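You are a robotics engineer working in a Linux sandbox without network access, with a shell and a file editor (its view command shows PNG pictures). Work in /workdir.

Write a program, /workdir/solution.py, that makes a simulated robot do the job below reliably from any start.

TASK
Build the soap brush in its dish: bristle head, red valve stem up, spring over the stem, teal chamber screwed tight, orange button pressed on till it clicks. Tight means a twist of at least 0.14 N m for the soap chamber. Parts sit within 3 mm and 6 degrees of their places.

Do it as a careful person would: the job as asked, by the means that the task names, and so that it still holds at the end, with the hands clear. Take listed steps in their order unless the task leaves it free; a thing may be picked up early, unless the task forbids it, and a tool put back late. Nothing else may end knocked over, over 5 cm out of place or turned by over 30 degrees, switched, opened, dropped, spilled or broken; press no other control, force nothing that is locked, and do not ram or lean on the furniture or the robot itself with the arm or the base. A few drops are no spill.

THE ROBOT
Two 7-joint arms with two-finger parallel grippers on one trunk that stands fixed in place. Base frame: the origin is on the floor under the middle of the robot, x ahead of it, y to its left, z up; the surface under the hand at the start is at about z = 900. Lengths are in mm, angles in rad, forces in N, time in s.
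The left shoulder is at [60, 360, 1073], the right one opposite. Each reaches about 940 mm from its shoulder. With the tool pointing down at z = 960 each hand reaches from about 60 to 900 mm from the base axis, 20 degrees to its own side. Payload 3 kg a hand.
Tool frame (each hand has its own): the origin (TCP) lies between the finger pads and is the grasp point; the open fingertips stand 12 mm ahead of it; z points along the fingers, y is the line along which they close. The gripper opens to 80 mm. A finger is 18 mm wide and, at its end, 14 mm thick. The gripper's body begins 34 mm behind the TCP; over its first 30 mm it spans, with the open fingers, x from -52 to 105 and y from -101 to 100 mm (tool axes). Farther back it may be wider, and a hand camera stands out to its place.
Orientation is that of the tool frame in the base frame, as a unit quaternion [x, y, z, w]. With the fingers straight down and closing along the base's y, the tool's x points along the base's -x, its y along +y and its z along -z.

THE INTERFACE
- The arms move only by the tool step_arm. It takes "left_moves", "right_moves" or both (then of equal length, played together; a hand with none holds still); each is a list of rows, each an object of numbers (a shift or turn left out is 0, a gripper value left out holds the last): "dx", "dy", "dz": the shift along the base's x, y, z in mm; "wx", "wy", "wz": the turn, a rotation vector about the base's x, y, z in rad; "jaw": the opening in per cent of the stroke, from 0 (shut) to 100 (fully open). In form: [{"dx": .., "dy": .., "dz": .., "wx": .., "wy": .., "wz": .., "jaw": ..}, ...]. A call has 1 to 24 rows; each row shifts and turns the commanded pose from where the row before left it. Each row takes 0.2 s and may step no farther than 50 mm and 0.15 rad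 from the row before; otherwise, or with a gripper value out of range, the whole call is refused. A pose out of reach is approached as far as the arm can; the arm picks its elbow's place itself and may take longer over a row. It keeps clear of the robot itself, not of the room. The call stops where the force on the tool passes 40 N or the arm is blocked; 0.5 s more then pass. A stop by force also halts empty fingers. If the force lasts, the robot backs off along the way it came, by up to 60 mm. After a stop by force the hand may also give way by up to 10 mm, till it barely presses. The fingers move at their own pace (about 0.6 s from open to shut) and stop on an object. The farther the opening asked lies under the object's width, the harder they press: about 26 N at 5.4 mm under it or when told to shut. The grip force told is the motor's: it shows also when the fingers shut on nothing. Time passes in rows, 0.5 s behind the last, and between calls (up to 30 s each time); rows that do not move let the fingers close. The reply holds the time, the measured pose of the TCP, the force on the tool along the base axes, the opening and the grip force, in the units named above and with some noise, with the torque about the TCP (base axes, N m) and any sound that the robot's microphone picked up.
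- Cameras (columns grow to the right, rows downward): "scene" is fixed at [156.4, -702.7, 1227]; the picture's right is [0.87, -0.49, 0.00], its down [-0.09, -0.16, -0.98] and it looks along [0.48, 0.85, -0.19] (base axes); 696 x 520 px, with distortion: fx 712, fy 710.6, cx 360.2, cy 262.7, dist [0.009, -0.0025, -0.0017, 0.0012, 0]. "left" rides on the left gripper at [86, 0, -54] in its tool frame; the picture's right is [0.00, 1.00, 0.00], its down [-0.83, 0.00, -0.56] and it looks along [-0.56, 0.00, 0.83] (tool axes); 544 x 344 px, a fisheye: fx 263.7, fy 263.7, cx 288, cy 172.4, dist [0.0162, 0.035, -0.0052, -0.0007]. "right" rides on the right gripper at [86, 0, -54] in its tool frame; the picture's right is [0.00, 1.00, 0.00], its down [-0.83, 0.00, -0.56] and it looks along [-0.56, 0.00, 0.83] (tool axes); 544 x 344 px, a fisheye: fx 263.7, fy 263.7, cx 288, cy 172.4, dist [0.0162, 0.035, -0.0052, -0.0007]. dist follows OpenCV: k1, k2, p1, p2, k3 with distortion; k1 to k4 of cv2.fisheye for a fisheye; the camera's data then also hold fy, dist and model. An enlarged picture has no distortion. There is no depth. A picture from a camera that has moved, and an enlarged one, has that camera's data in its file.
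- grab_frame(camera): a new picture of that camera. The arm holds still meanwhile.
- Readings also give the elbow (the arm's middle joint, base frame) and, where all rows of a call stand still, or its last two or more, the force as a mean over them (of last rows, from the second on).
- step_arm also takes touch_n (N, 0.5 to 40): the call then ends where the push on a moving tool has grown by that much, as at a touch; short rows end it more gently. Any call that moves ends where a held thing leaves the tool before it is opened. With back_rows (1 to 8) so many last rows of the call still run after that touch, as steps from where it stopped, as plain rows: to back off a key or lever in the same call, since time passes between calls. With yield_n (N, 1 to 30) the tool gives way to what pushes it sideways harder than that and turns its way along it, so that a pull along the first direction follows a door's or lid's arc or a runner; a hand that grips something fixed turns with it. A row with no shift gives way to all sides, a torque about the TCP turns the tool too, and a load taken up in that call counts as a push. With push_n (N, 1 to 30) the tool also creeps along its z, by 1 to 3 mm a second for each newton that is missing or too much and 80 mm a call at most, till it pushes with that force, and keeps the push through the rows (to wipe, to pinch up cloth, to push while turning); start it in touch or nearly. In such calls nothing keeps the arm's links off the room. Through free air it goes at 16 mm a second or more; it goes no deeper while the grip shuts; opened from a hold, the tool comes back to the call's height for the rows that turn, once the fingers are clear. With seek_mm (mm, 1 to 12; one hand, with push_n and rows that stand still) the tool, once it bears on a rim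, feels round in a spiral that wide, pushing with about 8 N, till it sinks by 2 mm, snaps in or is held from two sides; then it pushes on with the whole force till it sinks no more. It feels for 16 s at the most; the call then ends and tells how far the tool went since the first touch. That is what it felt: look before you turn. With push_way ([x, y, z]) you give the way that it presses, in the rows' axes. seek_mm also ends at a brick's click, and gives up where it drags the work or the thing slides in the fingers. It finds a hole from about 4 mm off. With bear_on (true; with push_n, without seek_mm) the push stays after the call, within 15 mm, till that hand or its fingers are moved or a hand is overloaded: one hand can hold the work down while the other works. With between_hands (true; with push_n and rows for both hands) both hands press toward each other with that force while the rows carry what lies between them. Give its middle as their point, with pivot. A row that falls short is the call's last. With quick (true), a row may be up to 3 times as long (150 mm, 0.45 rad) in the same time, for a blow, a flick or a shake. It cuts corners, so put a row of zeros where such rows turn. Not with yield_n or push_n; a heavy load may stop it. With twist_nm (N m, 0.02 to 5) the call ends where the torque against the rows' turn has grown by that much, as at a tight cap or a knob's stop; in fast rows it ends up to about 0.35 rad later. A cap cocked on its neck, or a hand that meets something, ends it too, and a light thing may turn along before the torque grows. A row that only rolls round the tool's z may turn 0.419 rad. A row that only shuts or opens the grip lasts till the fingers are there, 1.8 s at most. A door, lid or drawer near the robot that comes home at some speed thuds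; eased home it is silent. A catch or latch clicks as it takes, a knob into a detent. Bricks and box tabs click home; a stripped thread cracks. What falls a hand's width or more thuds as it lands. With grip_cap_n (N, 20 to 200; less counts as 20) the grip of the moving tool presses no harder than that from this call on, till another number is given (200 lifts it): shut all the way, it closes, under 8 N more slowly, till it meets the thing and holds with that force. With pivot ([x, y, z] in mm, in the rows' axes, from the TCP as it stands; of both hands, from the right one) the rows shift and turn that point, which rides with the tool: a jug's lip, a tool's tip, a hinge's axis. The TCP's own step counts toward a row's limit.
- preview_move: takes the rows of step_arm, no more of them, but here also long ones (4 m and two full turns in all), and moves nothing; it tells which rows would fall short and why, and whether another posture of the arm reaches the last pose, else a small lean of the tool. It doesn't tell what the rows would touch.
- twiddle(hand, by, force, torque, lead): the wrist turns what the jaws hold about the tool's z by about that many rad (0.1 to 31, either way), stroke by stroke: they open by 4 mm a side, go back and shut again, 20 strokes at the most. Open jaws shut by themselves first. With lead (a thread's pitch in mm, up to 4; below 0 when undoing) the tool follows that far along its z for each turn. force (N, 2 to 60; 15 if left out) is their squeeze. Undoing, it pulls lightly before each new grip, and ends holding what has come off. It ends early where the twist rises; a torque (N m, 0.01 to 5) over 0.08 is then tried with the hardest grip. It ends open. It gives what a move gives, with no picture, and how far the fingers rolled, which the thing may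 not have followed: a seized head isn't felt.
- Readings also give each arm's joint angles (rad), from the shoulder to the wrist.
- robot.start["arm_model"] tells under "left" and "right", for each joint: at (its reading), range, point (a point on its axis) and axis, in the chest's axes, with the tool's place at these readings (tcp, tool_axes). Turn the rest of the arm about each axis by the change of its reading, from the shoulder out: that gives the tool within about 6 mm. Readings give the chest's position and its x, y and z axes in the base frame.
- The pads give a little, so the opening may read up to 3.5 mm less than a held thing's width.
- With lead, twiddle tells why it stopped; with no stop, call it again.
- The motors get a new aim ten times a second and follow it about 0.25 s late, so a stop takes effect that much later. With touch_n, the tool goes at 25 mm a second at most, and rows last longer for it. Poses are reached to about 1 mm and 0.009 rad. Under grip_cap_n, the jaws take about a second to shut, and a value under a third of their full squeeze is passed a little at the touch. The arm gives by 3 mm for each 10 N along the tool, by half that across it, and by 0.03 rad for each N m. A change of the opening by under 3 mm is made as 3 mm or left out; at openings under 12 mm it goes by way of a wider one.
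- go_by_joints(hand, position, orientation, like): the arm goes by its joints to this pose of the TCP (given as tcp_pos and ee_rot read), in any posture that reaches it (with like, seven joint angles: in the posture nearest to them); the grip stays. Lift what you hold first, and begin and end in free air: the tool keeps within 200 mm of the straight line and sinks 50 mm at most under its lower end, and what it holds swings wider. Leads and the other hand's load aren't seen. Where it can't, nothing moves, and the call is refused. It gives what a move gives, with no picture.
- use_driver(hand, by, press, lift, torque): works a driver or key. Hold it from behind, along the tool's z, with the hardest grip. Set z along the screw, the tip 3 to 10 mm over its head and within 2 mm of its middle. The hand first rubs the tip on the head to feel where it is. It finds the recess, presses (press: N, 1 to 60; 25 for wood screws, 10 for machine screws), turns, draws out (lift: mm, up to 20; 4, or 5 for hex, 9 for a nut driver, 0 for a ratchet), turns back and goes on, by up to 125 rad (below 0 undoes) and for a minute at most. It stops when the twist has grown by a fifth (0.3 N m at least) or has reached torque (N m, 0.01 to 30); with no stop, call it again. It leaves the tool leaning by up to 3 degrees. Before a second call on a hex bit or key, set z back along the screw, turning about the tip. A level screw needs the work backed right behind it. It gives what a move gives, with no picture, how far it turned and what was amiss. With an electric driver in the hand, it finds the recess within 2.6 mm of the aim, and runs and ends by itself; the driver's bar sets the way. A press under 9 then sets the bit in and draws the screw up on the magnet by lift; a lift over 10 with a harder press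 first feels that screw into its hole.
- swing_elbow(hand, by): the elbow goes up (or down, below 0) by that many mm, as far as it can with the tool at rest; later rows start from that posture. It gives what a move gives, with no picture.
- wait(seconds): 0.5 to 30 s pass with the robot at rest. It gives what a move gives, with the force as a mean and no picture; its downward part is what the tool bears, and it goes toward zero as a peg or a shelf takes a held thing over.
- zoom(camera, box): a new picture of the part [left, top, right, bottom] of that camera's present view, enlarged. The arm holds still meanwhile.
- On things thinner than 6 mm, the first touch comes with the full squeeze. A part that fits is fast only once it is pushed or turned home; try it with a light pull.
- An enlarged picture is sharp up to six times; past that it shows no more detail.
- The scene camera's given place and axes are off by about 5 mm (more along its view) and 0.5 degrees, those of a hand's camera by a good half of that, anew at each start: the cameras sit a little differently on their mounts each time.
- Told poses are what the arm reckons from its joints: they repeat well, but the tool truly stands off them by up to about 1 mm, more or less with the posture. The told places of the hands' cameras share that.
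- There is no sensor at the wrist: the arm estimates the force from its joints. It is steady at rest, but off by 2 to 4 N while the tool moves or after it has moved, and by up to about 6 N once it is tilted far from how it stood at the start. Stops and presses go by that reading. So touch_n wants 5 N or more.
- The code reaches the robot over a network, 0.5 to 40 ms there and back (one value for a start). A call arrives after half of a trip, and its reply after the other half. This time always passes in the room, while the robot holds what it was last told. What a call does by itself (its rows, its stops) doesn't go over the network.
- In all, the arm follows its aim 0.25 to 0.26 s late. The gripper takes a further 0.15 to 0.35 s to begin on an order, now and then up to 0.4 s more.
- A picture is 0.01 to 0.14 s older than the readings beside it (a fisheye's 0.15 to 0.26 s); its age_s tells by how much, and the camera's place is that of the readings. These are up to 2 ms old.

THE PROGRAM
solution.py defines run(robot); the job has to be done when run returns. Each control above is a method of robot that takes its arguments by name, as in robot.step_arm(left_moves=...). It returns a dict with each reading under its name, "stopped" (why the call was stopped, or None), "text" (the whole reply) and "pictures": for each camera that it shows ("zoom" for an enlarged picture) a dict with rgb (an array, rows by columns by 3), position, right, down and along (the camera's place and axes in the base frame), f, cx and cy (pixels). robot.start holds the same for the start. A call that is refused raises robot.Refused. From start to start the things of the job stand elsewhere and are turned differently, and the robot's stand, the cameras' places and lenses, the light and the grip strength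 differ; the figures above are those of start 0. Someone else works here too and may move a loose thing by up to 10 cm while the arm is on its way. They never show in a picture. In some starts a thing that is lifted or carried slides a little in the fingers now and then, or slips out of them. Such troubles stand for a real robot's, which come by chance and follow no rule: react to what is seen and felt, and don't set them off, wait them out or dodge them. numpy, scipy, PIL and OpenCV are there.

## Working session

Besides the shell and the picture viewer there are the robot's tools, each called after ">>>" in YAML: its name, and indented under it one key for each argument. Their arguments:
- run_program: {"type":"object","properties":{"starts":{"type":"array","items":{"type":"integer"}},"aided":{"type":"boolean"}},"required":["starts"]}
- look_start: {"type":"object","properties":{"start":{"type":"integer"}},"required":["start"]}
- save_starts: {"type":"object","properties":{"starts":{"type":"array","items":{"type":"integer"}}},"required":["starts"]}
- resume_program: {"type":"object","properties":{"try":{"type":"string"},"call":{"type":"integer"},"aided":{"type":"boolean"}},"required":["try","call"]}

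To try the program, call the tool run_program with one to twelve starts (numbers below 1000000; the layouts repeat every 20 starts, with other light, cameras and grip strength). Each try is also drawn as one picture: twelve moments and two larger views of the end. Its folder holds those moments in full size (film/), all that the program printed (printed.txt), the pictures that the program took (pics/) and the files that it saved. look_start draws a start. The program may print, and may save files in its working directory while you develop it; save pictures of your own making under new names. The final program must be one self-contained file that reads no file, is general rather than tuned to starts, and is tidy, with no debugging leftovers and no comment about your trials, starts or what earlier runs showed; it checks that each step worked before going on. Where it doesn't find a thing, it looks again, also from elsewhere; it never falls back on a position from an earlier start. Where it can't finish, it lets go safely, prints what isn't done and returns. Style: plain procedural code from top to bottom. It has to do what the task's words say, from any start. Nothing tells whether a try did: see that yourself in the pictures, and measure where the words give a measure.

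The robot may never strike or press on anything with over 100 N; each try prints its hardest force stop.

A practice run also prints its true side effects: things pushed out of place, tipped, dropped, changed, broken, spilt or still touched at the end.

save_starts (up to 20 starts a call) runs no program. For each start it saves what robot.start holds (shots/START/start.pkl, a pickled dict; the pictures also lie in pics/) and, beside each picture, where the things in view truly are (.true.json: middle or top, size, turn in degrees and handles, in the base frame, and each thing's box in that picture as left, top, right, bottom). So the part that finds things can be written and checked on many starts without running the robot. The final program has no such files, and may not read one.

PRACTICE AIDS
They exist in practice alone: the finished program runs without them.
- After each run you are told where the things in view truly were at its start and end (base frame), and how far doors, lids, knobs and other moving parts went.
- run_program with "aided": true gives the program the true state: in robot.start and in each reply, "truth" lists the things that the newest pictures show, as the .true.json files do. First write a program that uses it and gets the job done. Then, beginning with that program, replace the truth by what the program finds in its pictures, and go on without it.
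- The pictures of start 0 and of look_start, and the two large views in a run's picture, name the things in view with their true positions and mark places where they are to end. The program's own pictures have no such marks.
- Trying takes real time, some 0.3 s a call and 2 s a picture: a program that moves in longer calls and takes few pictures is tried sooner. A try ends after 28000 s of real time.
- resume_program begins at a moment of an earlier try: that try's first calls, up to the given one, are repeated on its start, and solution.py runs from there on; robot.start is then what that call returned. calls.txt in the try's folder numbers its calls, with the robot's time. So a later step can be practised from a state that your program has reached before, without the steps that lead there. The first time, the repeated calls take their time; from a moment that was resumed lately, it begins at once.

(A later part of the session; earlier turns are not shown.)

```bash
cd /workdir && cat dev/main.py | sed -n 471,1000p; cat dev/wrap.py
```

```text
            stopped = call('step_arm', **{hand + '_moves': rows[first:first + 24]}, **options)['stopped']
            if stopped:
                break
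    finally:
        aim[hand] = tool_pose(hand)
    return stopped


def move(hand, goal, step=30.0, touch=None):
    """Moves the tool straight to the goal. With touch, it may end at a touch and tells whether it did."""
    start = aim[hand]
    yaws = yaw_of(hand, start), yaw_of(hand, goal)
    leans = [Rot.from_euler('z', -yaw) * turn_of(pose) for yaw, pose in zip(yaws, (start, goal))]
    lean, shift = (leans[1] * leans[0].inv()).as_rotvec(), goal[:3, 3] - start[:3, 3]
    count = int(max(np.linalg.norm(shift) / step, np.hypot(yaws[1] - yaws[0], np.linalg.norm(lean)) / 0.14)) + 1
    turns = [Rot.from_euler('z', yaws[0] + t * (yaws[1] - yaws[0])) * Rot.from_rotvec(t * lean) * leans[0]
             for t in np.linspace(0, 1, count + 1)]
    rows = [dict(zip(('dx', 'dy', 'dz', 'wx', 'wy', 'wz'), np.r_[shift / count, (b * a.inv()).as_rotvec()].tolist()))
            for a, b in zip(turns, turns[1:])]
    stopped = play(hand, rows, touch_n=touch) if touch else play(hand, rows + [{}, {}])
    if touch and stopped and 'as was asked' in stopped:
        return True
    miss = goal[:3, 3] - aim[hand][:3, 3]
    if stopped or np.linalg.norm(miss) > 6:
        raise Trouble(f'the {hand} hand did not get there ({stopped or "out of reach"})')
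    aim[hand] = pose_at(-miss / 2) @ goal
    return False


def set_jaw(hand, opening):
    if abs(now[hand + '_opening'] - opening) > 3:
        call('step_arm', **{hand + '_moves': [dict(jaw=opening / 0.8)]})


def clear_level(hand, tool):
    """The height at which the tool, so turned, takes itself and its load over the tops of all parts."""
    points = [fingertips(80), underside()]
    if load.get('hand') == hand:
        points.append(skin(load['name'], load['held']))
    top = top_of(built) if built else TABLE
    return max(top, TABLE + HEIGHT['chamber']) + 14 - (np.vstack(points) @ tool[2, :3]).min()


def travel(hand, goal):
    """Goes to the goal over the tops of all parts, with the other hand out of the way."""
    other = 'left' if hand == 'right' else 'right'
    park = pose_at([380, 440 * SIDE[other], 1220], tool_turn(0))
    if apart(aim[other], park) > 20:
        if aim[other][2, 3] < clear_level(other, aim[other]) + 15:
            move(other, raised(aim[other], clear_level(other, aim[other]) + 20))
        move(other, park, step=45)
    if apart(aim[hand], goal) > 15 or (turn_of(aim[hand]).inv() * turn_of(goal)).magnitude() > 0.2:
        level = max(clear_level(hand, aim[hand]), clear_level(hand, goal))
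        if aim[hand][2, 3] < level - 2:
            move(hand, raised(aim[hand], level))
        if goal[2, 3] < level - 2:
            move(hand, raised(goal, level))
    move(hand, goal)


def snap(hand, points, margin):
    """An enlarged picture of these points and of a margin round them, from the hand's fisheye camera."""
    lens = now['robot'].start['pictures'][hand]
    x, y, z = into(tool_pose(hand) @ MOUNT, np.vstack([points + margin * way for way in [*np.eye(3), *-np.eye(3)]])).T
    off_axis = np.hypot(x, y) + 1e-9
    angle = np.minimum(np.arctan2(off_axis, z), 1.3)
    bent = angle * np.polyval([*lens['dist'][::-1], 1], angle ** 2)
    pixels = np.c_[x, y] * (lens['f'] * bent / off_axis)[:, None] + [lens['cx'], lens['cy']]
    size = np.array(lens['rgb'].shape[1::-1])
    half = int(np.clip(np.ptp(pixels, axis=0).max() / 2, 55, 125))
    middle = np.clip((pixels.min(0) + pixels.max(0)) / 2, half, size - half).astype(int)
    reply = call('zoom', camera=hand, box=np.r_[middle - half, middle + half].tolist())
    return read_picture(reply['pictures']['zoom'], hand)


# ---------------------------------------------------------------- finding

def handiest(place, height):
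    """The hand at work, unless the other one reaches over that place much better."""
    over = raised(pose_at(place, tool_turn(0)), height)
    return load.get('hand') or min(SIDE, key=lambda h: max(stretch(h, over), 660) + 20 * (aim[h][2, 3] > 1200))


def lookout(hand, place, swing, height, back=0.0):
    """A pose in reach from which the hand's camera looks at the place; swing turns it off the arm's direction."""
    yaw = bearing(hand, place) + SIDE[hand] * swing
    tool = raised(pose_at(place - back * np.array([np.cos(yaw), np.sin(yaw), 0]), tool_turn(yaw)), height)
    while stretch(hand, tool) > 700:
        toward = (shoulder(hand) - tool[:3, 3]) * [1, 1, 0]
        tool = pose_at(5 * toward / np.linalg.norm(toward)) @ tool
    return tool


def note_place(name, pose, pic):
    """Keeps a part's new pose; if the dish has been moved, whatever is built in it has gone along."""
    if name == 'dish' and built and apart(pose, places['head']) > 9:
        shift = (pose - places['head'])[:3, 3] * [1, 1, 0]
        places.update({other: pose_at(shift) @ places[other] for other in built})
    places[name], views[name] = pose, pic
    missing.pop(name, None)


def forget(name):
    missing[name] = out_of(places.pop(name), HEIGHT[name] / 2 * UP) * [1, 1, 0] + TABLE * UP


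def search():
    """Searches the counter patch by patch, from several sides, till it has seen all the missing parts."""
    around, best = np.mean(list(missing.values()), axis=0), {}
    hand = handiest(around, TABLE + 100)
    if not load:
        set_jaw(hand, 80)
    for sweep, (swing, reach) in enumerate(((0, 150), (-1.5, 290), (1.1, 290), (-0.3, 430), (-2.7, 430))):
        travel(hand, lookout(hand, around, swing, TABLE + 240, back=110 * max(np.cos(swing), 0)))
        for shift in sorted(grid((420, 140), (420, 140), (0, 1)), key=np.linalg.norm):
            x, y, z = into(tool_pose(hand) @ MOUNT, around + shift)
            if np.linalg.norm(shift) > reach or abs(x) > 0.9 * z or not -0.75 * z < y < 0.45 * z:
                continue
            pic = snap(hand, np.array([around + shift]), 130)
            for name in list(missing):
                pose, quality = spot(pic, name, toppled=name in views or sweep > 1)
                if quality > best.get(name, (None, SURE_FIT[name] - 0.1))[1]:
                    low = hand not in offsets or skin(name, pose)[:, 2].min() < TABLE + 11
                    best[name] = grounded(name, pose) if low else pose, quality, pic
                if quality > SURE_FIT[name]:
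                    note_place(name, best[name][0], pic)
            if not missing:
                return
        if sweep and all(name in best for name in missing):
            for name in list(missing):
                note_place(name, best[name][0], best[name][2])
            return
    raise Trouble('cannot see the ' + ', '.join(name for name in missing if name not in best))


def look_at(hand, name, rise=0.0):
    """Measures a resting part from where the hand is."""
    pic = snap(hand, skin(name, places[name]), 24 if name not in built else 12)
    fits = [fit_near(pic, name, places[name], 15, rise)]
    if fits[0][1] < SURE_FIT[name] - 0.1 and not rise:
        pose, quality = fit_near(pic, name, places[name], 15, rise=12)
        fits.append((pose, quality - 0.07))
    pose, quality = best_of(fits)
    if quality < FAIR_FIT:
        if name not in built:
            forget(name)
            misses.append((name, missing[name]))
            barred.append((name, yaw_of(hand, aim[hand])))
        raise Trouble(f'the {name} is not where it was seen')
    note_place(name, pose, pic)


def calibrate(hand):
    """Finds the camera's true place on the hand: seen from all sides, the dish has to stay where it is."""
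    rows, seen = [], []
    for swing in (0.7, -0.7, -2.0):
        travel(hand, lookout(hand, places['dish'][:3, 3], swing, max(TABLE + 100, top_of(['dish'] + built) + 30)))
        look_at(hand, 'dish', rise=12)
        rows.append(np.c_[np.eye(3)[:, :2], -views['dish']['tool'][:3, :3]])
        seen.append(places['dish'][:3, 3] - TABLE * UP)
        places['dish'] = raised(places['dish'], TABLE)
    rows, seen = np.vstack(rows), np.concatenate(seen)
    answer = np.linalg.lstsq(rows, seen, rcond=None)[0]
    if abs(rows @ answer - seen).max() > 1.0:
        raise Trouble('the dish moved while it was being measured')
    offsets[hand] = answer[2:]
    places['dish'] = pose_at([*answer[:2], TABLE])


def go_over_brush():
    """Brings a hand over the dish, to look at the brush or to work on it; gives that hand."""
    place = places['dish'][:3, 3]
    hand = handiest(place, TABLE + 110)
    if hand not in offsets:
        calibrate(hand)
    goal = lookout(hand, place, 0, max(TABLE + 100, top_of(['dish'] + built) + 28))
    if np.linalg.norm((goal - aim[hand])[:3, 3]) > 15 or tilt_of(aim[hand]) < 170:
        travel(hand, goal)
    return hand


def seat_of(name):
    return pose_at([*places[BASE[name]][:2, 3], TABLE + SEAT[name]])


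def examine(hand, name):
    """Looks whether the part is seated in the brush, and if not, whether it sits askew there or is gone."""
    seat = seat_of(name)
    pic = snap(hand, skin(name, seat), 14)
    pose, quality = fit_askew(pic, name, seat)
    if quality > FAIR_FIT:
        note_place(name, pose, pic)
        play_room = 7 if name == 'head' else 3
        if tilt_of(pose) < 5 and apart(pose, seat) < play_room and pose[2, 3] < seat[2, 3] + 3:
            if name not in built:
                built.append(name)
            return True
    later = built[built.index(name):] if name in built else []
    del built[len(built) - len(later):]
    for other in later[1:] + [name] * (quality <= FAIR_FIT and name in places):
        forget(other)
    return False


def review():
    """Goes over what has been built, and looks whether a part that is missing has fallen into its place."""
    hand = go_over_brush()
    look_at(hand, 'dish')
    for name in BASE:
        hidden = name in ('valve', 'spring') and 'chamber' in built
        if not hidden and not (name in built + list(missing) and examine(hand, name)):
            break


# ---------------------------------------------------------------- handling

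def clutter(name, tool):
    """How much of the counter under the lowest parts of the hand looks bright, as things lying there do."""
    pic, share = views[name], 0.0
    green = pic['rgb'][..., 1]
    bright = cv2.dilate((cv2.medianBlur(green, 9) > 1.3 * np.percentile(green, 30) + 30).astype(np.uint8), None)
    for points in (fingertips(OPENING[name] + 6), underside()):
        points = out_of(tool, points)
        points = points[points[:, 2] < TABLE + 22] * [1, 1, 0]
        if len(points):
            share += np.mean([values_at(pic, bright, points + (TABLE + height) * UP) for height in (4, 18)])
    return share


def strain(hand, name, tool, beside):
    """How ill a pose suits the arm and the parts around it, other than those it works beside; 100 won't do."""
    others = [skin(other, pose) for other, pose in places.items() if other not in beside and apart(pose, tool) < 220]
    gap = min([out_of(tool, underside())[:, 2].min() - TABLE]
              + [hand_gaps(tool, OPENING[name], points).min() for points in others])
    far = max(stretch(hand, tool), stretch(hand, pose_at(50 * UP) @ tool))
    yaw = yaw_of(hand, tool)
    cost = 100 * (far > 708) + max(far - 670, 0) / 8 + 100 * (gap < 2) + max(14 - gap, 0)
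    cost += sum(5 * np.cos(yaw - bad) ** 2 for other, bad in barred if other == beside[0])
    cost += 100 * (abs(yaw - middle_yaw(hand, tool[:3, 3])) > 2.7)
    if tilt_of(tool) > 140:
        return cost + abs(yaw - bearing(hand, tool[:3, 3]))
    # A hand that leans far is best held with its wrist to one side and toward the robot.
    pointing = abs(wrapped(np.arctan2(tool[1, 2], tool[0, 2]) - bearing(hand, tool[:3, 3])))
    return cost + 8 * abs(pointing - 1.0)


def yaws_for(hand, place):
    return middle_yaw(hand, place) + np.radians(np.arange(-150, 151, 15))


def lean_for(held):
    """The tool's lean at which the held part is upright."""
    return np.arctan2(-held[0, 2], -held[2, 2])


def seated_tool(name, held, yaw):
    tool = pose_at(0, tool_turn(yaw, lean_for(held)))
    return pose_at((seat_of(name) - tool @ held)[:3, 3]) @ tool


def plan_release(hand, name, held):
    """The yaw that suits best for putting the held part in, and its cost."""
    beside = [BASE[name], name, 'dish'] + built
    costs = {yaw: strain(hand, name, seated_tool(name, held, yaw), beside)
             for yaw in yaws_for(hand, places['dish'][:3, 3])}
    return min(costs.items(), key=lambda plan: plan[1])


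def grasp_tool(name, pose, yaw, lean):
    """The tool's pose for taking a part, with the fingertips off the ground; a tilted part is taken across its axis."""
    if np.hypot(*pose[:2, 2]) > 0.15:
        yaw += wrapped(2 * (np.arctan2(pose[1, 2], pose[0, 2]) - yaw)) / 2
    tool = pose_at(out_of(pose, GRIP_HEIGHT[name] * UP), tool_turn(yaw, lean))
    too_low = skin(name, pose)[:, 2].min() + 1.2 - out_of(tool, fingertips(0))[:, 2].min()
    return pose_at(max(too_low, 0) / tool[2, 2] * tool[:3, 2]) @ tool


def plan_grasp(name):
    """The hand, yaw and lean that suit best both for taking the part and for putting it in."""
    poses = [places[name]]
    if name == 'spring' and lying(places[name]):
        poses.append(places[name] @ pose_at(HEIGHT[name] * UP, Rot.from_euler('y', np.pi)))
    beside = [name] + (['dish'] + built) * int(apart(places[name], places['dish']) < 20)
    plans, releases = [], {}
    for hand in SIDE:
        for lean in np.radians([0, 8, -8, 15, -15, 22, -22, 30, -30, -38]):
            for pose in poses:
                for yaw in yaws_for(hand, pose[:3, 3])[::5 if lying(pose) else 1]:
                    tool = grasp_tool(name, pose, yaw, lean)
                    held = np.linalg.inv(tool) @ pose
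                    key = hand, round(lean_for(held), 1)
                    if key not in releases:
                        releases[key] = plan_release(hand, name, held)[1] + 25 * abs(lean_for(held))
                    cost = releases[key] + 3 * (hand not in offsets) + 2 * (aim[hand][2, 3] > 1200)
                    if cost < min([plan[0] for plan in plans], default=np.inf):
                        cost += strain(hand, name, tool, beside) + 15 * clutter(name, tool)
                        plans.append((cost, hand, yaw, lean, pose))
    cost, hand, yaw, lean, places[name] = min(plans, key=lambda plan: plan[0])
    if cost > 100:
        forget(name)
        misses.append((name, missing[name]))
        raise Trouble(f'no hand can get at the {name}')
    return hand, yaw, lean


def take(hand, name, tool):
    """Lowers the open hand over a part and shuts it."""
    if move(hand, tool, step=5, touch=6) and aim[hand][2, 3] > tool[2, 3] + 2:
        barred.append((name, yaw_of(hand, tool)))
        raise Trouble(f'the hand met something beside the {name}')
    set_jaw(hand, 0)
    if not -4.5 < now[hand + '_opening'] - GRIP_WIDTH[name] < 2:
        raise Trouble(f'the fingers did not close on the {name}')


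def pick(name):
    """Takes a part, from a side where nothing lies in the fingers' way."""
    for _ in range(3):
        hand, yaw, lean = plan_grasp(name)
        if hand not in offsets:
            calibrate(hand)
        tool = grasp_tool(name, places[name], yaw, lean)
        travel(hand, raised(tool, top_of([name]) + 30))
        set_jaw(hand, OPENING[name])
        look_at(hand, name)
        tool = grasp_tool(name, places[name], yaw, lean)
        if clutter(name, tool) < 0.1:
            break
    move(hand, raised(tool, top_of([name]) + 20))
    take(hand, name, tool)
    held = np.linalg.inv(tool_pose(hand)) @ places[name]
    grip = out_of(held, GRIP_HEIGHT[name] * UP) * [1, 0, 1]
    held = pose_at(grip, tool_turn(0, lean_for(held)).inv()) @ pose_at(-GRIP_HEIGHT[name] * UP)
    load.update(hand=hand, name=name, held=held, taken_at=tool)


def let_go(hand, name):
    load.clear()
    set_jaw(hand, OPENING[name])
    move(hand, raised(aim[hand], max(top_of([name] + built), aim[hand][2, 3]) + 28))


def put(name):
    """Carries the held part to the brush and lowers it into its seat."""
    hand, base = load['hand'], BASE[name]
    above = (top_of(['dish'] + built) + 22 - TABLE - SEAT[name]) * UP
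    trials = [0, 0, 1.4, -1.4, 2.8, -2.8]
    for _ in range(10):
        yaw, cost = plan_release(hand, name, load['held'])
        if cost > 100 or not trials:
            break
        travel(hand, pose_at(above) @ seated_tool(name, load['held'], yaw))
        pic = snap(hand, np.vstack([skin(name, places[name]), skin(base, places[base])]), 7)
        pose, quality = fit_held(pic, name, places[name])
        if quality > FAIR_FIT:
            places[name], load['held'] = pose, np.linalg.inv(pic['tool']) @ pose
        pose, quality = fit_near(pic, base, places[base], 12)
        if quality < FAIR_FIT:
            raise Trouble(f'the {base} is not where it was seen')
        note_place(base, pose, pic)
        seat = seated_tool(name, load['held'], yaw)
        if apart(seat, aim[hand]) > 6:
            continue
        # The picture tells least along the camera's direction, so further trials spread along it.
        seat = pose_at(trials.pop(0) * np.array([np.cos(yaw), np.sin(yaw), 0])) @ seat
        move(hand, pose_at(above - 12 * UP) @ seat)
        move(hand, pose_at(-3 * UP) @ seat, step=3, touch=6)
        if places[name][2, 3] < TABLE + SEAT[name] + 2.5:
            return let_go(hand, name)
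        move(hand, pose_at(above) @ seat)
    barred.append((base, yaw))
    raise Trouble(f'the {name} does not go in')


def install(name):
    pick(name)
    hand = load['hand']
    put(name)
    if not examine(hand, name):
        raise Trouble(f'the {name} does not sit right')


def grip_chamber(hand, yaw):
    tool = grasp_tool('chamber', places['chamber'], yaw, 0)
    if 'button' in built:
        tool = pose_at(7 * UP) @ tool
    travel(hand, raised(tool, top_of(built) + 18))
    set_jaw(hand, OPENING['chamber'])
    take(hand, 'chamber', tool)


def bracing(hand, axis, force, count):
    """Rows that keep the tool over the axis while its push grows by that force, which bends the arm outward."""
    way = bearing(hand, axis)
    dx, dy = (axis - aim[hand][:3, 3])[:2] - 0.085 * force * np.array([np.cos(way), np.sin(way)])
    return [dict(dx=dx / count, dy=dy / count)] * count


def screw():
    """Screws the chamber down, pressing the head into the dish so that it does not turn along."""
    hand = go_over_brush()
    look_at(hand, 'chamber', rise=4)
    axis, home = places['chamber'][:3, 3], TABLE + SEAT['chamber'] - THREAD_TURNS * THREAD_PITCH
    turns, stops = (axis[2] - home) / THREAD_PITCH, 0
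    start = middle_yaw(hand, axis) + 2.3
    grip_chamber(hand, start)
    for _ in range(8):
        if turns > 0.3:
            angle = min(4.4, (turns - 0.1) * 2 * np.pi)
            play(hand, bracing(hand, axis, 10, 3) + [dict(wz=-angle / 20)] * 20, push_n=10)
            play(hand, bracing(hand, axis, -10, 5), push_n=1)
            turns -= angle / (2 * np.pi)
        else:
            while stops < 2 and yaw_of(hand, aim[hand]) > start - 3.2:
                play(hand, bracing(hand, axis, 25, 5), push_n=25)
                stopped = play(hand, [dict(wz=-0.05)] * 24, push_n=25, twist_nm=0.22)
                stops = stops + 1 if 'torque grew' in str(stopped) else 0
            play(hand, bracing(hand, axis, 0, 5), push_n=1)
        if stops == 2:
            break
        set_jaw(hand, OPENING['chamber'])
        move(hand, pose_at([*axis[:2], aim[hand][2, 3]], tool_turn(start)))
        set_jaw(hand, 0)
    let_go(hand, 'chamber')
    look_at(hand, 'chamber', rise=8)
    if stops < 2 or places['chamber'][2, 3] > home + 1.5:
        raise Trouble('the chamber is not tight')
    done.add('tight')


def press():
    """Presses the button home with the shut fingertips."""
    hand = go_over_brush()
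    look_at(hand, 'button', rise=4)
    place = out_of(places['button'], (HEIGHT['button'] + 12) * UP)
    tool = pose_at(place, tool_turn(bearing(hand, place)))
    travel(hand, pose_at(14 * UP) @ tool)
    set_jaw(hand, 0)
    for force in (12, 18, 25):
        move(hand, pose_at(-10 * UP) @ tool, step=1.5, touch=force)
        move(hand, pose_at(14 * UP) @ tool)
        if 'clicked' in done:
            return set_jaw(hand, OPENING['chamber'])
    raise Trouble('the button did not click')


def centre(tolerance):
    """Sets the brush back into the middle of the dish where it has crept away from there."""
    for attempt in range(4):
        hand = go_over_brush()
        look_at(hand, 'dish')
        look_at(hand, 'chamber')
        shift = (places['dish'] - places['chamber'])[:3, 3] * [1, 1, 0]
        if np.linalg.norm(shift) < tolerance + 0.25 * attempt:
            return
        grip_chamber(hand, bearing(hand, places['dish'][:3, 3]))
        goal = pose_at(shift) @ tool_pose(hand)
        move(hand, pose_at(3 * UP) @ aim[hand])
        move(hand, pose_at(3 * UP) @ goal)
        move(hand, pose_at(-4 * UP) @ goal, step=2, touch=6)
        places.update({name: pose_at(shift) @ places[name] for name in built})
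        let_go(hand, 'chamber')
    raise Trouble('the brush is off the middle of its dish')


def free_hands():
    """Sets down what is being carried where it was taken, and lifts the hands clear."""
    if load:
        hand, name, tool = load['hand'], load['name'], load['taken_at']
        travel(hand, pose_at(20 * UP) @ tool)
        move(hand, pose_at(-1 * UP) @ tool, step=3, touch=6)
        let_go(hand, name)
    for hand in SIDE:
        aim[hand] = tool_pose(hand)
        if now[hand + '_grip_force'] > 5:
            set_jaw(hand, min(now[hand + '_opening'] + 14, 80))
        if aim[hand][2, 3] < clear_level(hand, aim[hand]):
            move(hand, raised(aim[hand], clear_level(hand, aim[hand])))


def build():
    """Does all the steps that are still to be done."""
    for name in BASE:
        if missing:
            search()
        if name == 'button' and name not in built:
            if 'tight' not in done:
                screw()
            centre(1.2)
        if name not in built:
            install(name)
    if 'clicked' not in done:
        press()
    centre(1.5)
    if not examine(go_over_brush(), 'button'):
        raise Trouble('the button does not sit right')


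def run(robot):
    now.update(robot.start, robot=robot)
    aim.update({hand: tool_pose(hand) for hand in SIDE})
    missing.update(dict.fromkeys(SHAPES, raised((aim['left'] + aim['right']) / 2, TABLE)[:3, 3]))
    for attempt in range(15):
        try:
            if attempt:
                free_hands()
                if 'dish' in places:
                    review()
            build()
            print('The brush is built.')
            break
        except (Trouble, robot.Refused) as trouble:
            print(f'Trouble: {trouble}.')
    else:
        undone = [f'{name} not in place' for name in BASE if name not in built]
        undone += ['chamber not tight'] * ('tight' not in done) + ['button not clicked'] * ('clicked' not in done)
        print('Not done: ' + ', '.join(undone or ['brush not checked in the middle of its dish']) + '.')
    try:
        free_hands()
        for hand in SIDE:
            if aim[hand][2, 3] < TABLE + 200:
                move(hand, lookout(hand, aim[hand][:3, 3], 0, TABLE + 250))
    except (Trouble, robot.Refused) as trouble:
        print(f'Not done: the hands are not clear, as {trouble}.')


# ================= development logging =================
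import time as _time, pickle as _pickle
np.set_printoptions(precision=1, suppress=True, linewidth=200)
_N = dict(dish='brush dish', head='bristle head', valve='brush valve', spring='valve spring', chamber='soap chamber', button='push button')
_T, _S, _LOG = {}, dict(n=0, last=''), []
def _tr(n):
    t = _T.get(_N[n])
    return f"[{t['centre'][0]:.0f} {t['centre'][1]:.0f} {t['foot_top_z'][0]:.0f}-{t['foot_top_z'][1]:.0f} t{t['tilt']}]" if t else '?'
import builtins as _b
_out = open('log.txt', 'w')
def print(*a):
    _b.print(*a, file=_out, flush=True)
    if not str(a[0]).startswith((' ', '>>', 'CPU', 'END')): _b.print(_S['n'], *a)
_call = call
def call(name, **kw):
    try: _call(name, **kw)
    finally: _S['n'] += 1; _note(name, kw, _S['r'])
    return _S['r']
class _Spy:
    def __init__(s, r): s.r = r; s.start = r.start; s.Refused = r.Refused
    def __getattr__(s, n):
        def f(**k):
            _S['r'] = getattr(s.r, n)(**k); return _S['r']
        return f
def _note(name, kw, r):
    if name == 'zoom':
        _T.update({t['name']: t for t in r.get('truth', [])})
        return r
    h = 'left' if 'left_moves' in kw or kw.get('hand') == 'left' else 'right'
    rows = kw.get(h + '_moves', [])
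    opts = {k: v for k, v in kw.items() if not k.endswith('moves')}
    tp = tool_pose(h)
    print(f"  {_S['n']:3d} t{r['clock']:.0f} {h[0]} n{len(rows)} {opts or ''} {np.array(r[h+'_tcp_pos'])} yaw{np.degrees(yaw_of(h, tp)):.0f} lean{180 - tilt_of(tp):.1f} o{r[h+'_opening']} F{np.array(r[h+'_ft_force'])} Tz{r[h+'_wrist_torque'][2]}",
          ('STOP ' + r['stopped'][:(24 if 'asked' in r['stopped'] else 300)]) if r['stopped'] else '', ('HEARD ' + str(r['heard'])) if r.get('heard') else '')
    return r
def _fitlog(f):
    def g(pic, name, *a, **k):
        if _S.get('in'): return f(pic, name, *a, **k)
        _S['in'] = 1
        t0 = _time.process_time(); before = {n: p.copy() for n, p in places.items()}
        out = f(pic, name, *a, **k); pose, q = out[:2]; _S['in'] = 0
        if pose is not None and (f.__name__ != 'spot' or q > 0.3):
            mid = out_of(pose, HEIGHT[name] / 2 * UP)
            extra = f"held {(np.linalg.inv(pic['tool']) @ pose)[:3, 3]} guess {(np.linalg.inv(pic['tool']) @ a[0])[:3, 3]}" if f.__name__ == 'fit_held' else ''
            print(f"  {_S['n']:3d}   {f.__name__} {name} q{q:.2f} [{mid[0]:.1f} {mid[1]:.1f} {pose[2, 3]:.1f} t{tilt_of(pose):.1f}] true {_tr(name)} {extra} {_time.process_time() - t0:.1f}s")
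        _LOG.append(dict(n=_S['n'], f=f.__name__, name=name, args=a, kw=k, pose=pose, q=q, places=before, built=list(built), camera=pic['camera'], tool=pic['tool'], opening=pic['opening'], holding=pic['holding'], truth=dict(_T)))
        return out
    return g
for _f in ('fit_near', 'fit_held', 'spot', 'fit_askew'):
    if _f in globals(): globals()[_f] = _fitlog(globals()[_f])
def _steplog(f):
    def g(*a, **k):
        print('>>', f.__name__, *[x for x in a if isinstance(x, (str, float))])
        out = f(*a, **k)
        if f.__name__ == 'calibrate': print('   offsets', offsets)
        return out
    g.__name__ = f.__name__
    return g
for _f in ('search', 'calibrate', 'pick', 'put', 'screw', 'centre', 'press', 'review', 'free_hands', 'lay_down'):
    if _f in globals(): globals()[_f] = _steplog(globals()[_f])
_run = run
def run(robot):
    try:
        _run(_Spy(robot))
    finally:
        _pickle.dump(_LOG, open('fits.pkl', 'wb'))
        print('CPU', _time.process_time(), done)
        print('END', ' '.join(n + _tr(n) for n in _N))
```

```bash
cd /workdir && cat dev/main.py dev/wrap.py > solution.py
```

```text
(no output)
```

>>> run_program:
  starts: [1,8]
  aided: true

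```text
start 1: the program ran to its end; ended at 249 s after 159 calls; force stops 0; side effects: none; picture: runs/020_start1/film.png
truly, at the start (base frame, mm): brush dish middle [434.0, 64.0, 908.0], turned 136.0 degrees; bristle head middle [352.0, 139.0, 923.0], turned -10.0 degrees; brush valve middle [528.0, 94.0, 922.0], turned -121.0 degrees; valve spring middle [609.0, 5.0, 912.0], turned -18.0 degrees; soap chamber middle [539.0, -137.0, 926.0], turned -112.0 degrees; push button middle [510.0, -23.0, 912.0], turned 55.0 degrees; kitchen scale tare button middle [584.0, 118.0, 919.0], slid to -0.0 (shut 0.0, open 2.0); kitchen scale middle [601.0, 219.0, 909.0], turned -42.0 degrees; kitchen roll middle [750.0, 424.0, 1024.0], turned -45.0 degrees; dish cloth middle [755.0, 16.0, 904.0], its own corners [[621.0, 16.0, 903.0], [755.0, -118.0, 904.0], [886.0, 18.0, 903.0], [755.0, 146.0, 903.0]], 100% lying open; mug of coffee middle [902.0, -138.0, 947.0], turned -75.0 degrees; milk jug middle [799.0, 269.0, 950.0], turned -135.0 degrees
truly, at the end (base frame, mm): brush dish middle [434.0, 64.0, 908.0], turned 134.0 degrees; bristle head middle [434.0, 64.0, 928.0], turned 50.0 degrees; brush valve middle [433.0, 65.0, 961.0], turned -64.0 degrees; valve spring middle [433.0, 64.0, 969.0], turned 25.0 degrees; soap chamber middle [434.0, 64.0, 965.0], turned -33.0 degrees; push button middle [434.0, 64.0, 997.0], turned 27.0 degrees; kitchen scale tare button middle [584.0, 118.0, 919.0], slid to -0.0 (shut 0.0, open 2.0); kitchen scale middle [601.0, 219.0, 909.0], turned -42.0 degrees; dish cloth middle [755.0, 16.0, 904.0], its own corners [[621.0, 16.0, 903.0], [755.0, -118.0, 904.0], [886.0, 18.0, 903.0], [755.0, 146.0, 903.0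]], 100% lying open
truly, parts that move: kitchen scale tare button slides from 0 (shut) to 2 (open) mm: -0 at the start, -0 to -0 on the way, -0 at the end; blender speed dial turns from 0 (shut) to 120 (open) degrees: 0 at the start, 0 to 0 on the way, 0 at the end; dial turns from 0 (shut) to 355 (open) degrees: 0 at the start, 0 to 0 on the way, 0 at the end; left crockery cupboard door turns from 0 (shut) to 100 (open) degrees: 0 at the start, 0 to 0 on the way, 0 at the end
158 The brush is built.

start 8: the program ran to its end; ended at 255 s after 163 calls; force stops 0; side effects: none; picture: runs/020_start8/film.png
truly, at the start (base frame, mm): brush dish middle [581.0, -94.0, 908.0], turned 41.0 degrees; bristle head middle [461.0, 164.0, 923.0], turned 65.0 degrees; brush valve middle [458.0, 14.0, 922.0], turned -26.0 degrees; valve spring middle [629.0, 142.0, 912.0], turned -50.0 degrees; soap chamber middle [641.0, 4.0, 926.0], turned -97.0 degrees; push button middle [516.0, 56.0, 912.0], turned -147.0 degrees; kitchen scale tare button middle [655.0, 189.0, 919.0], slid to -0.0 (shut 0.0, open 2.0); kitchen scale middle [672.0, 290.0, 909.0], turned -42.0 degrees; dish cloth middle [825.0, 87.0, 904.0], its own corners [[692.0, 87.0, 903.0], [826.0, -46.0, 904.0], [957.0, 89.0, 903.0], [825.0, 217.0, 903.0]], 100% lying open; blender speed dial middle [931.0, 182.0, 985.0], turned to 0.0 degrees (shut 0.0, open 120.0); milk jug middle [870.0, 340.0, 950.0], turned -135.0 degrees; kitchen roll middle [820.0, 495.0, 1024.0], turned -45.0 degrees; blender jug middle [1015.0, 230.0, 1153.0], turned -45.0 degrees
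truly, at the end (base frame, mm): brush dish middle [582.0, -95.0, 908.0], turned 39.0 degrees; bristle head middle [582.0, -94.0, 928.0], turned 12.0 degrees; brush valve middle [581.0, -94.0, 961.0], turned -48.0 degrees; valve spring middle [581.0, -93.0, 969.0], turned -122.0 degrees; soap chamber middle [582.0, -94.0, 965.0], turned -79.0 degrees; push button middle [582.0, -94.0, 997.0], turned -106.0 degrees; kitchen scale tare button middle [655.0, 189.0, 919.0], slid to -0.0 (shut 0.0, open 2.0); dish cloth middle [825.0, 87.0, 904.0], its own corners [[692.0, 87.0, 903.0], [826.0, -46.0, 904.0], [957.0, 89.0, 903.0], [825.0, 217.0, 903.0]], 100% lying open; mug of coffee middle [972.0, -67.0, 947.0], turned -75.0 degrees
truly, parts that move: kitchen scale tare button slides from 0 (shut) to 2 (open) mm: -0 at the start, -0 to -0 on the way, -0 at the end; blender speed dial turns from 0 (shut) to 120 (open) degrees: 0 at the start, 0 to 0 on the way, 0 at the end; left crockery cupboard door turns from 0 (shut) to 100 (open) degrees: 0 at the start, 0 to 0 on the way, 0 at the end; dial turns from 0 (shut) to 355 (open) degrees: 0 at the start, 0 to 0 on the way, 0 at the end
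126 Trouble: the button is not where it was seen.
162 The brush is built.
```

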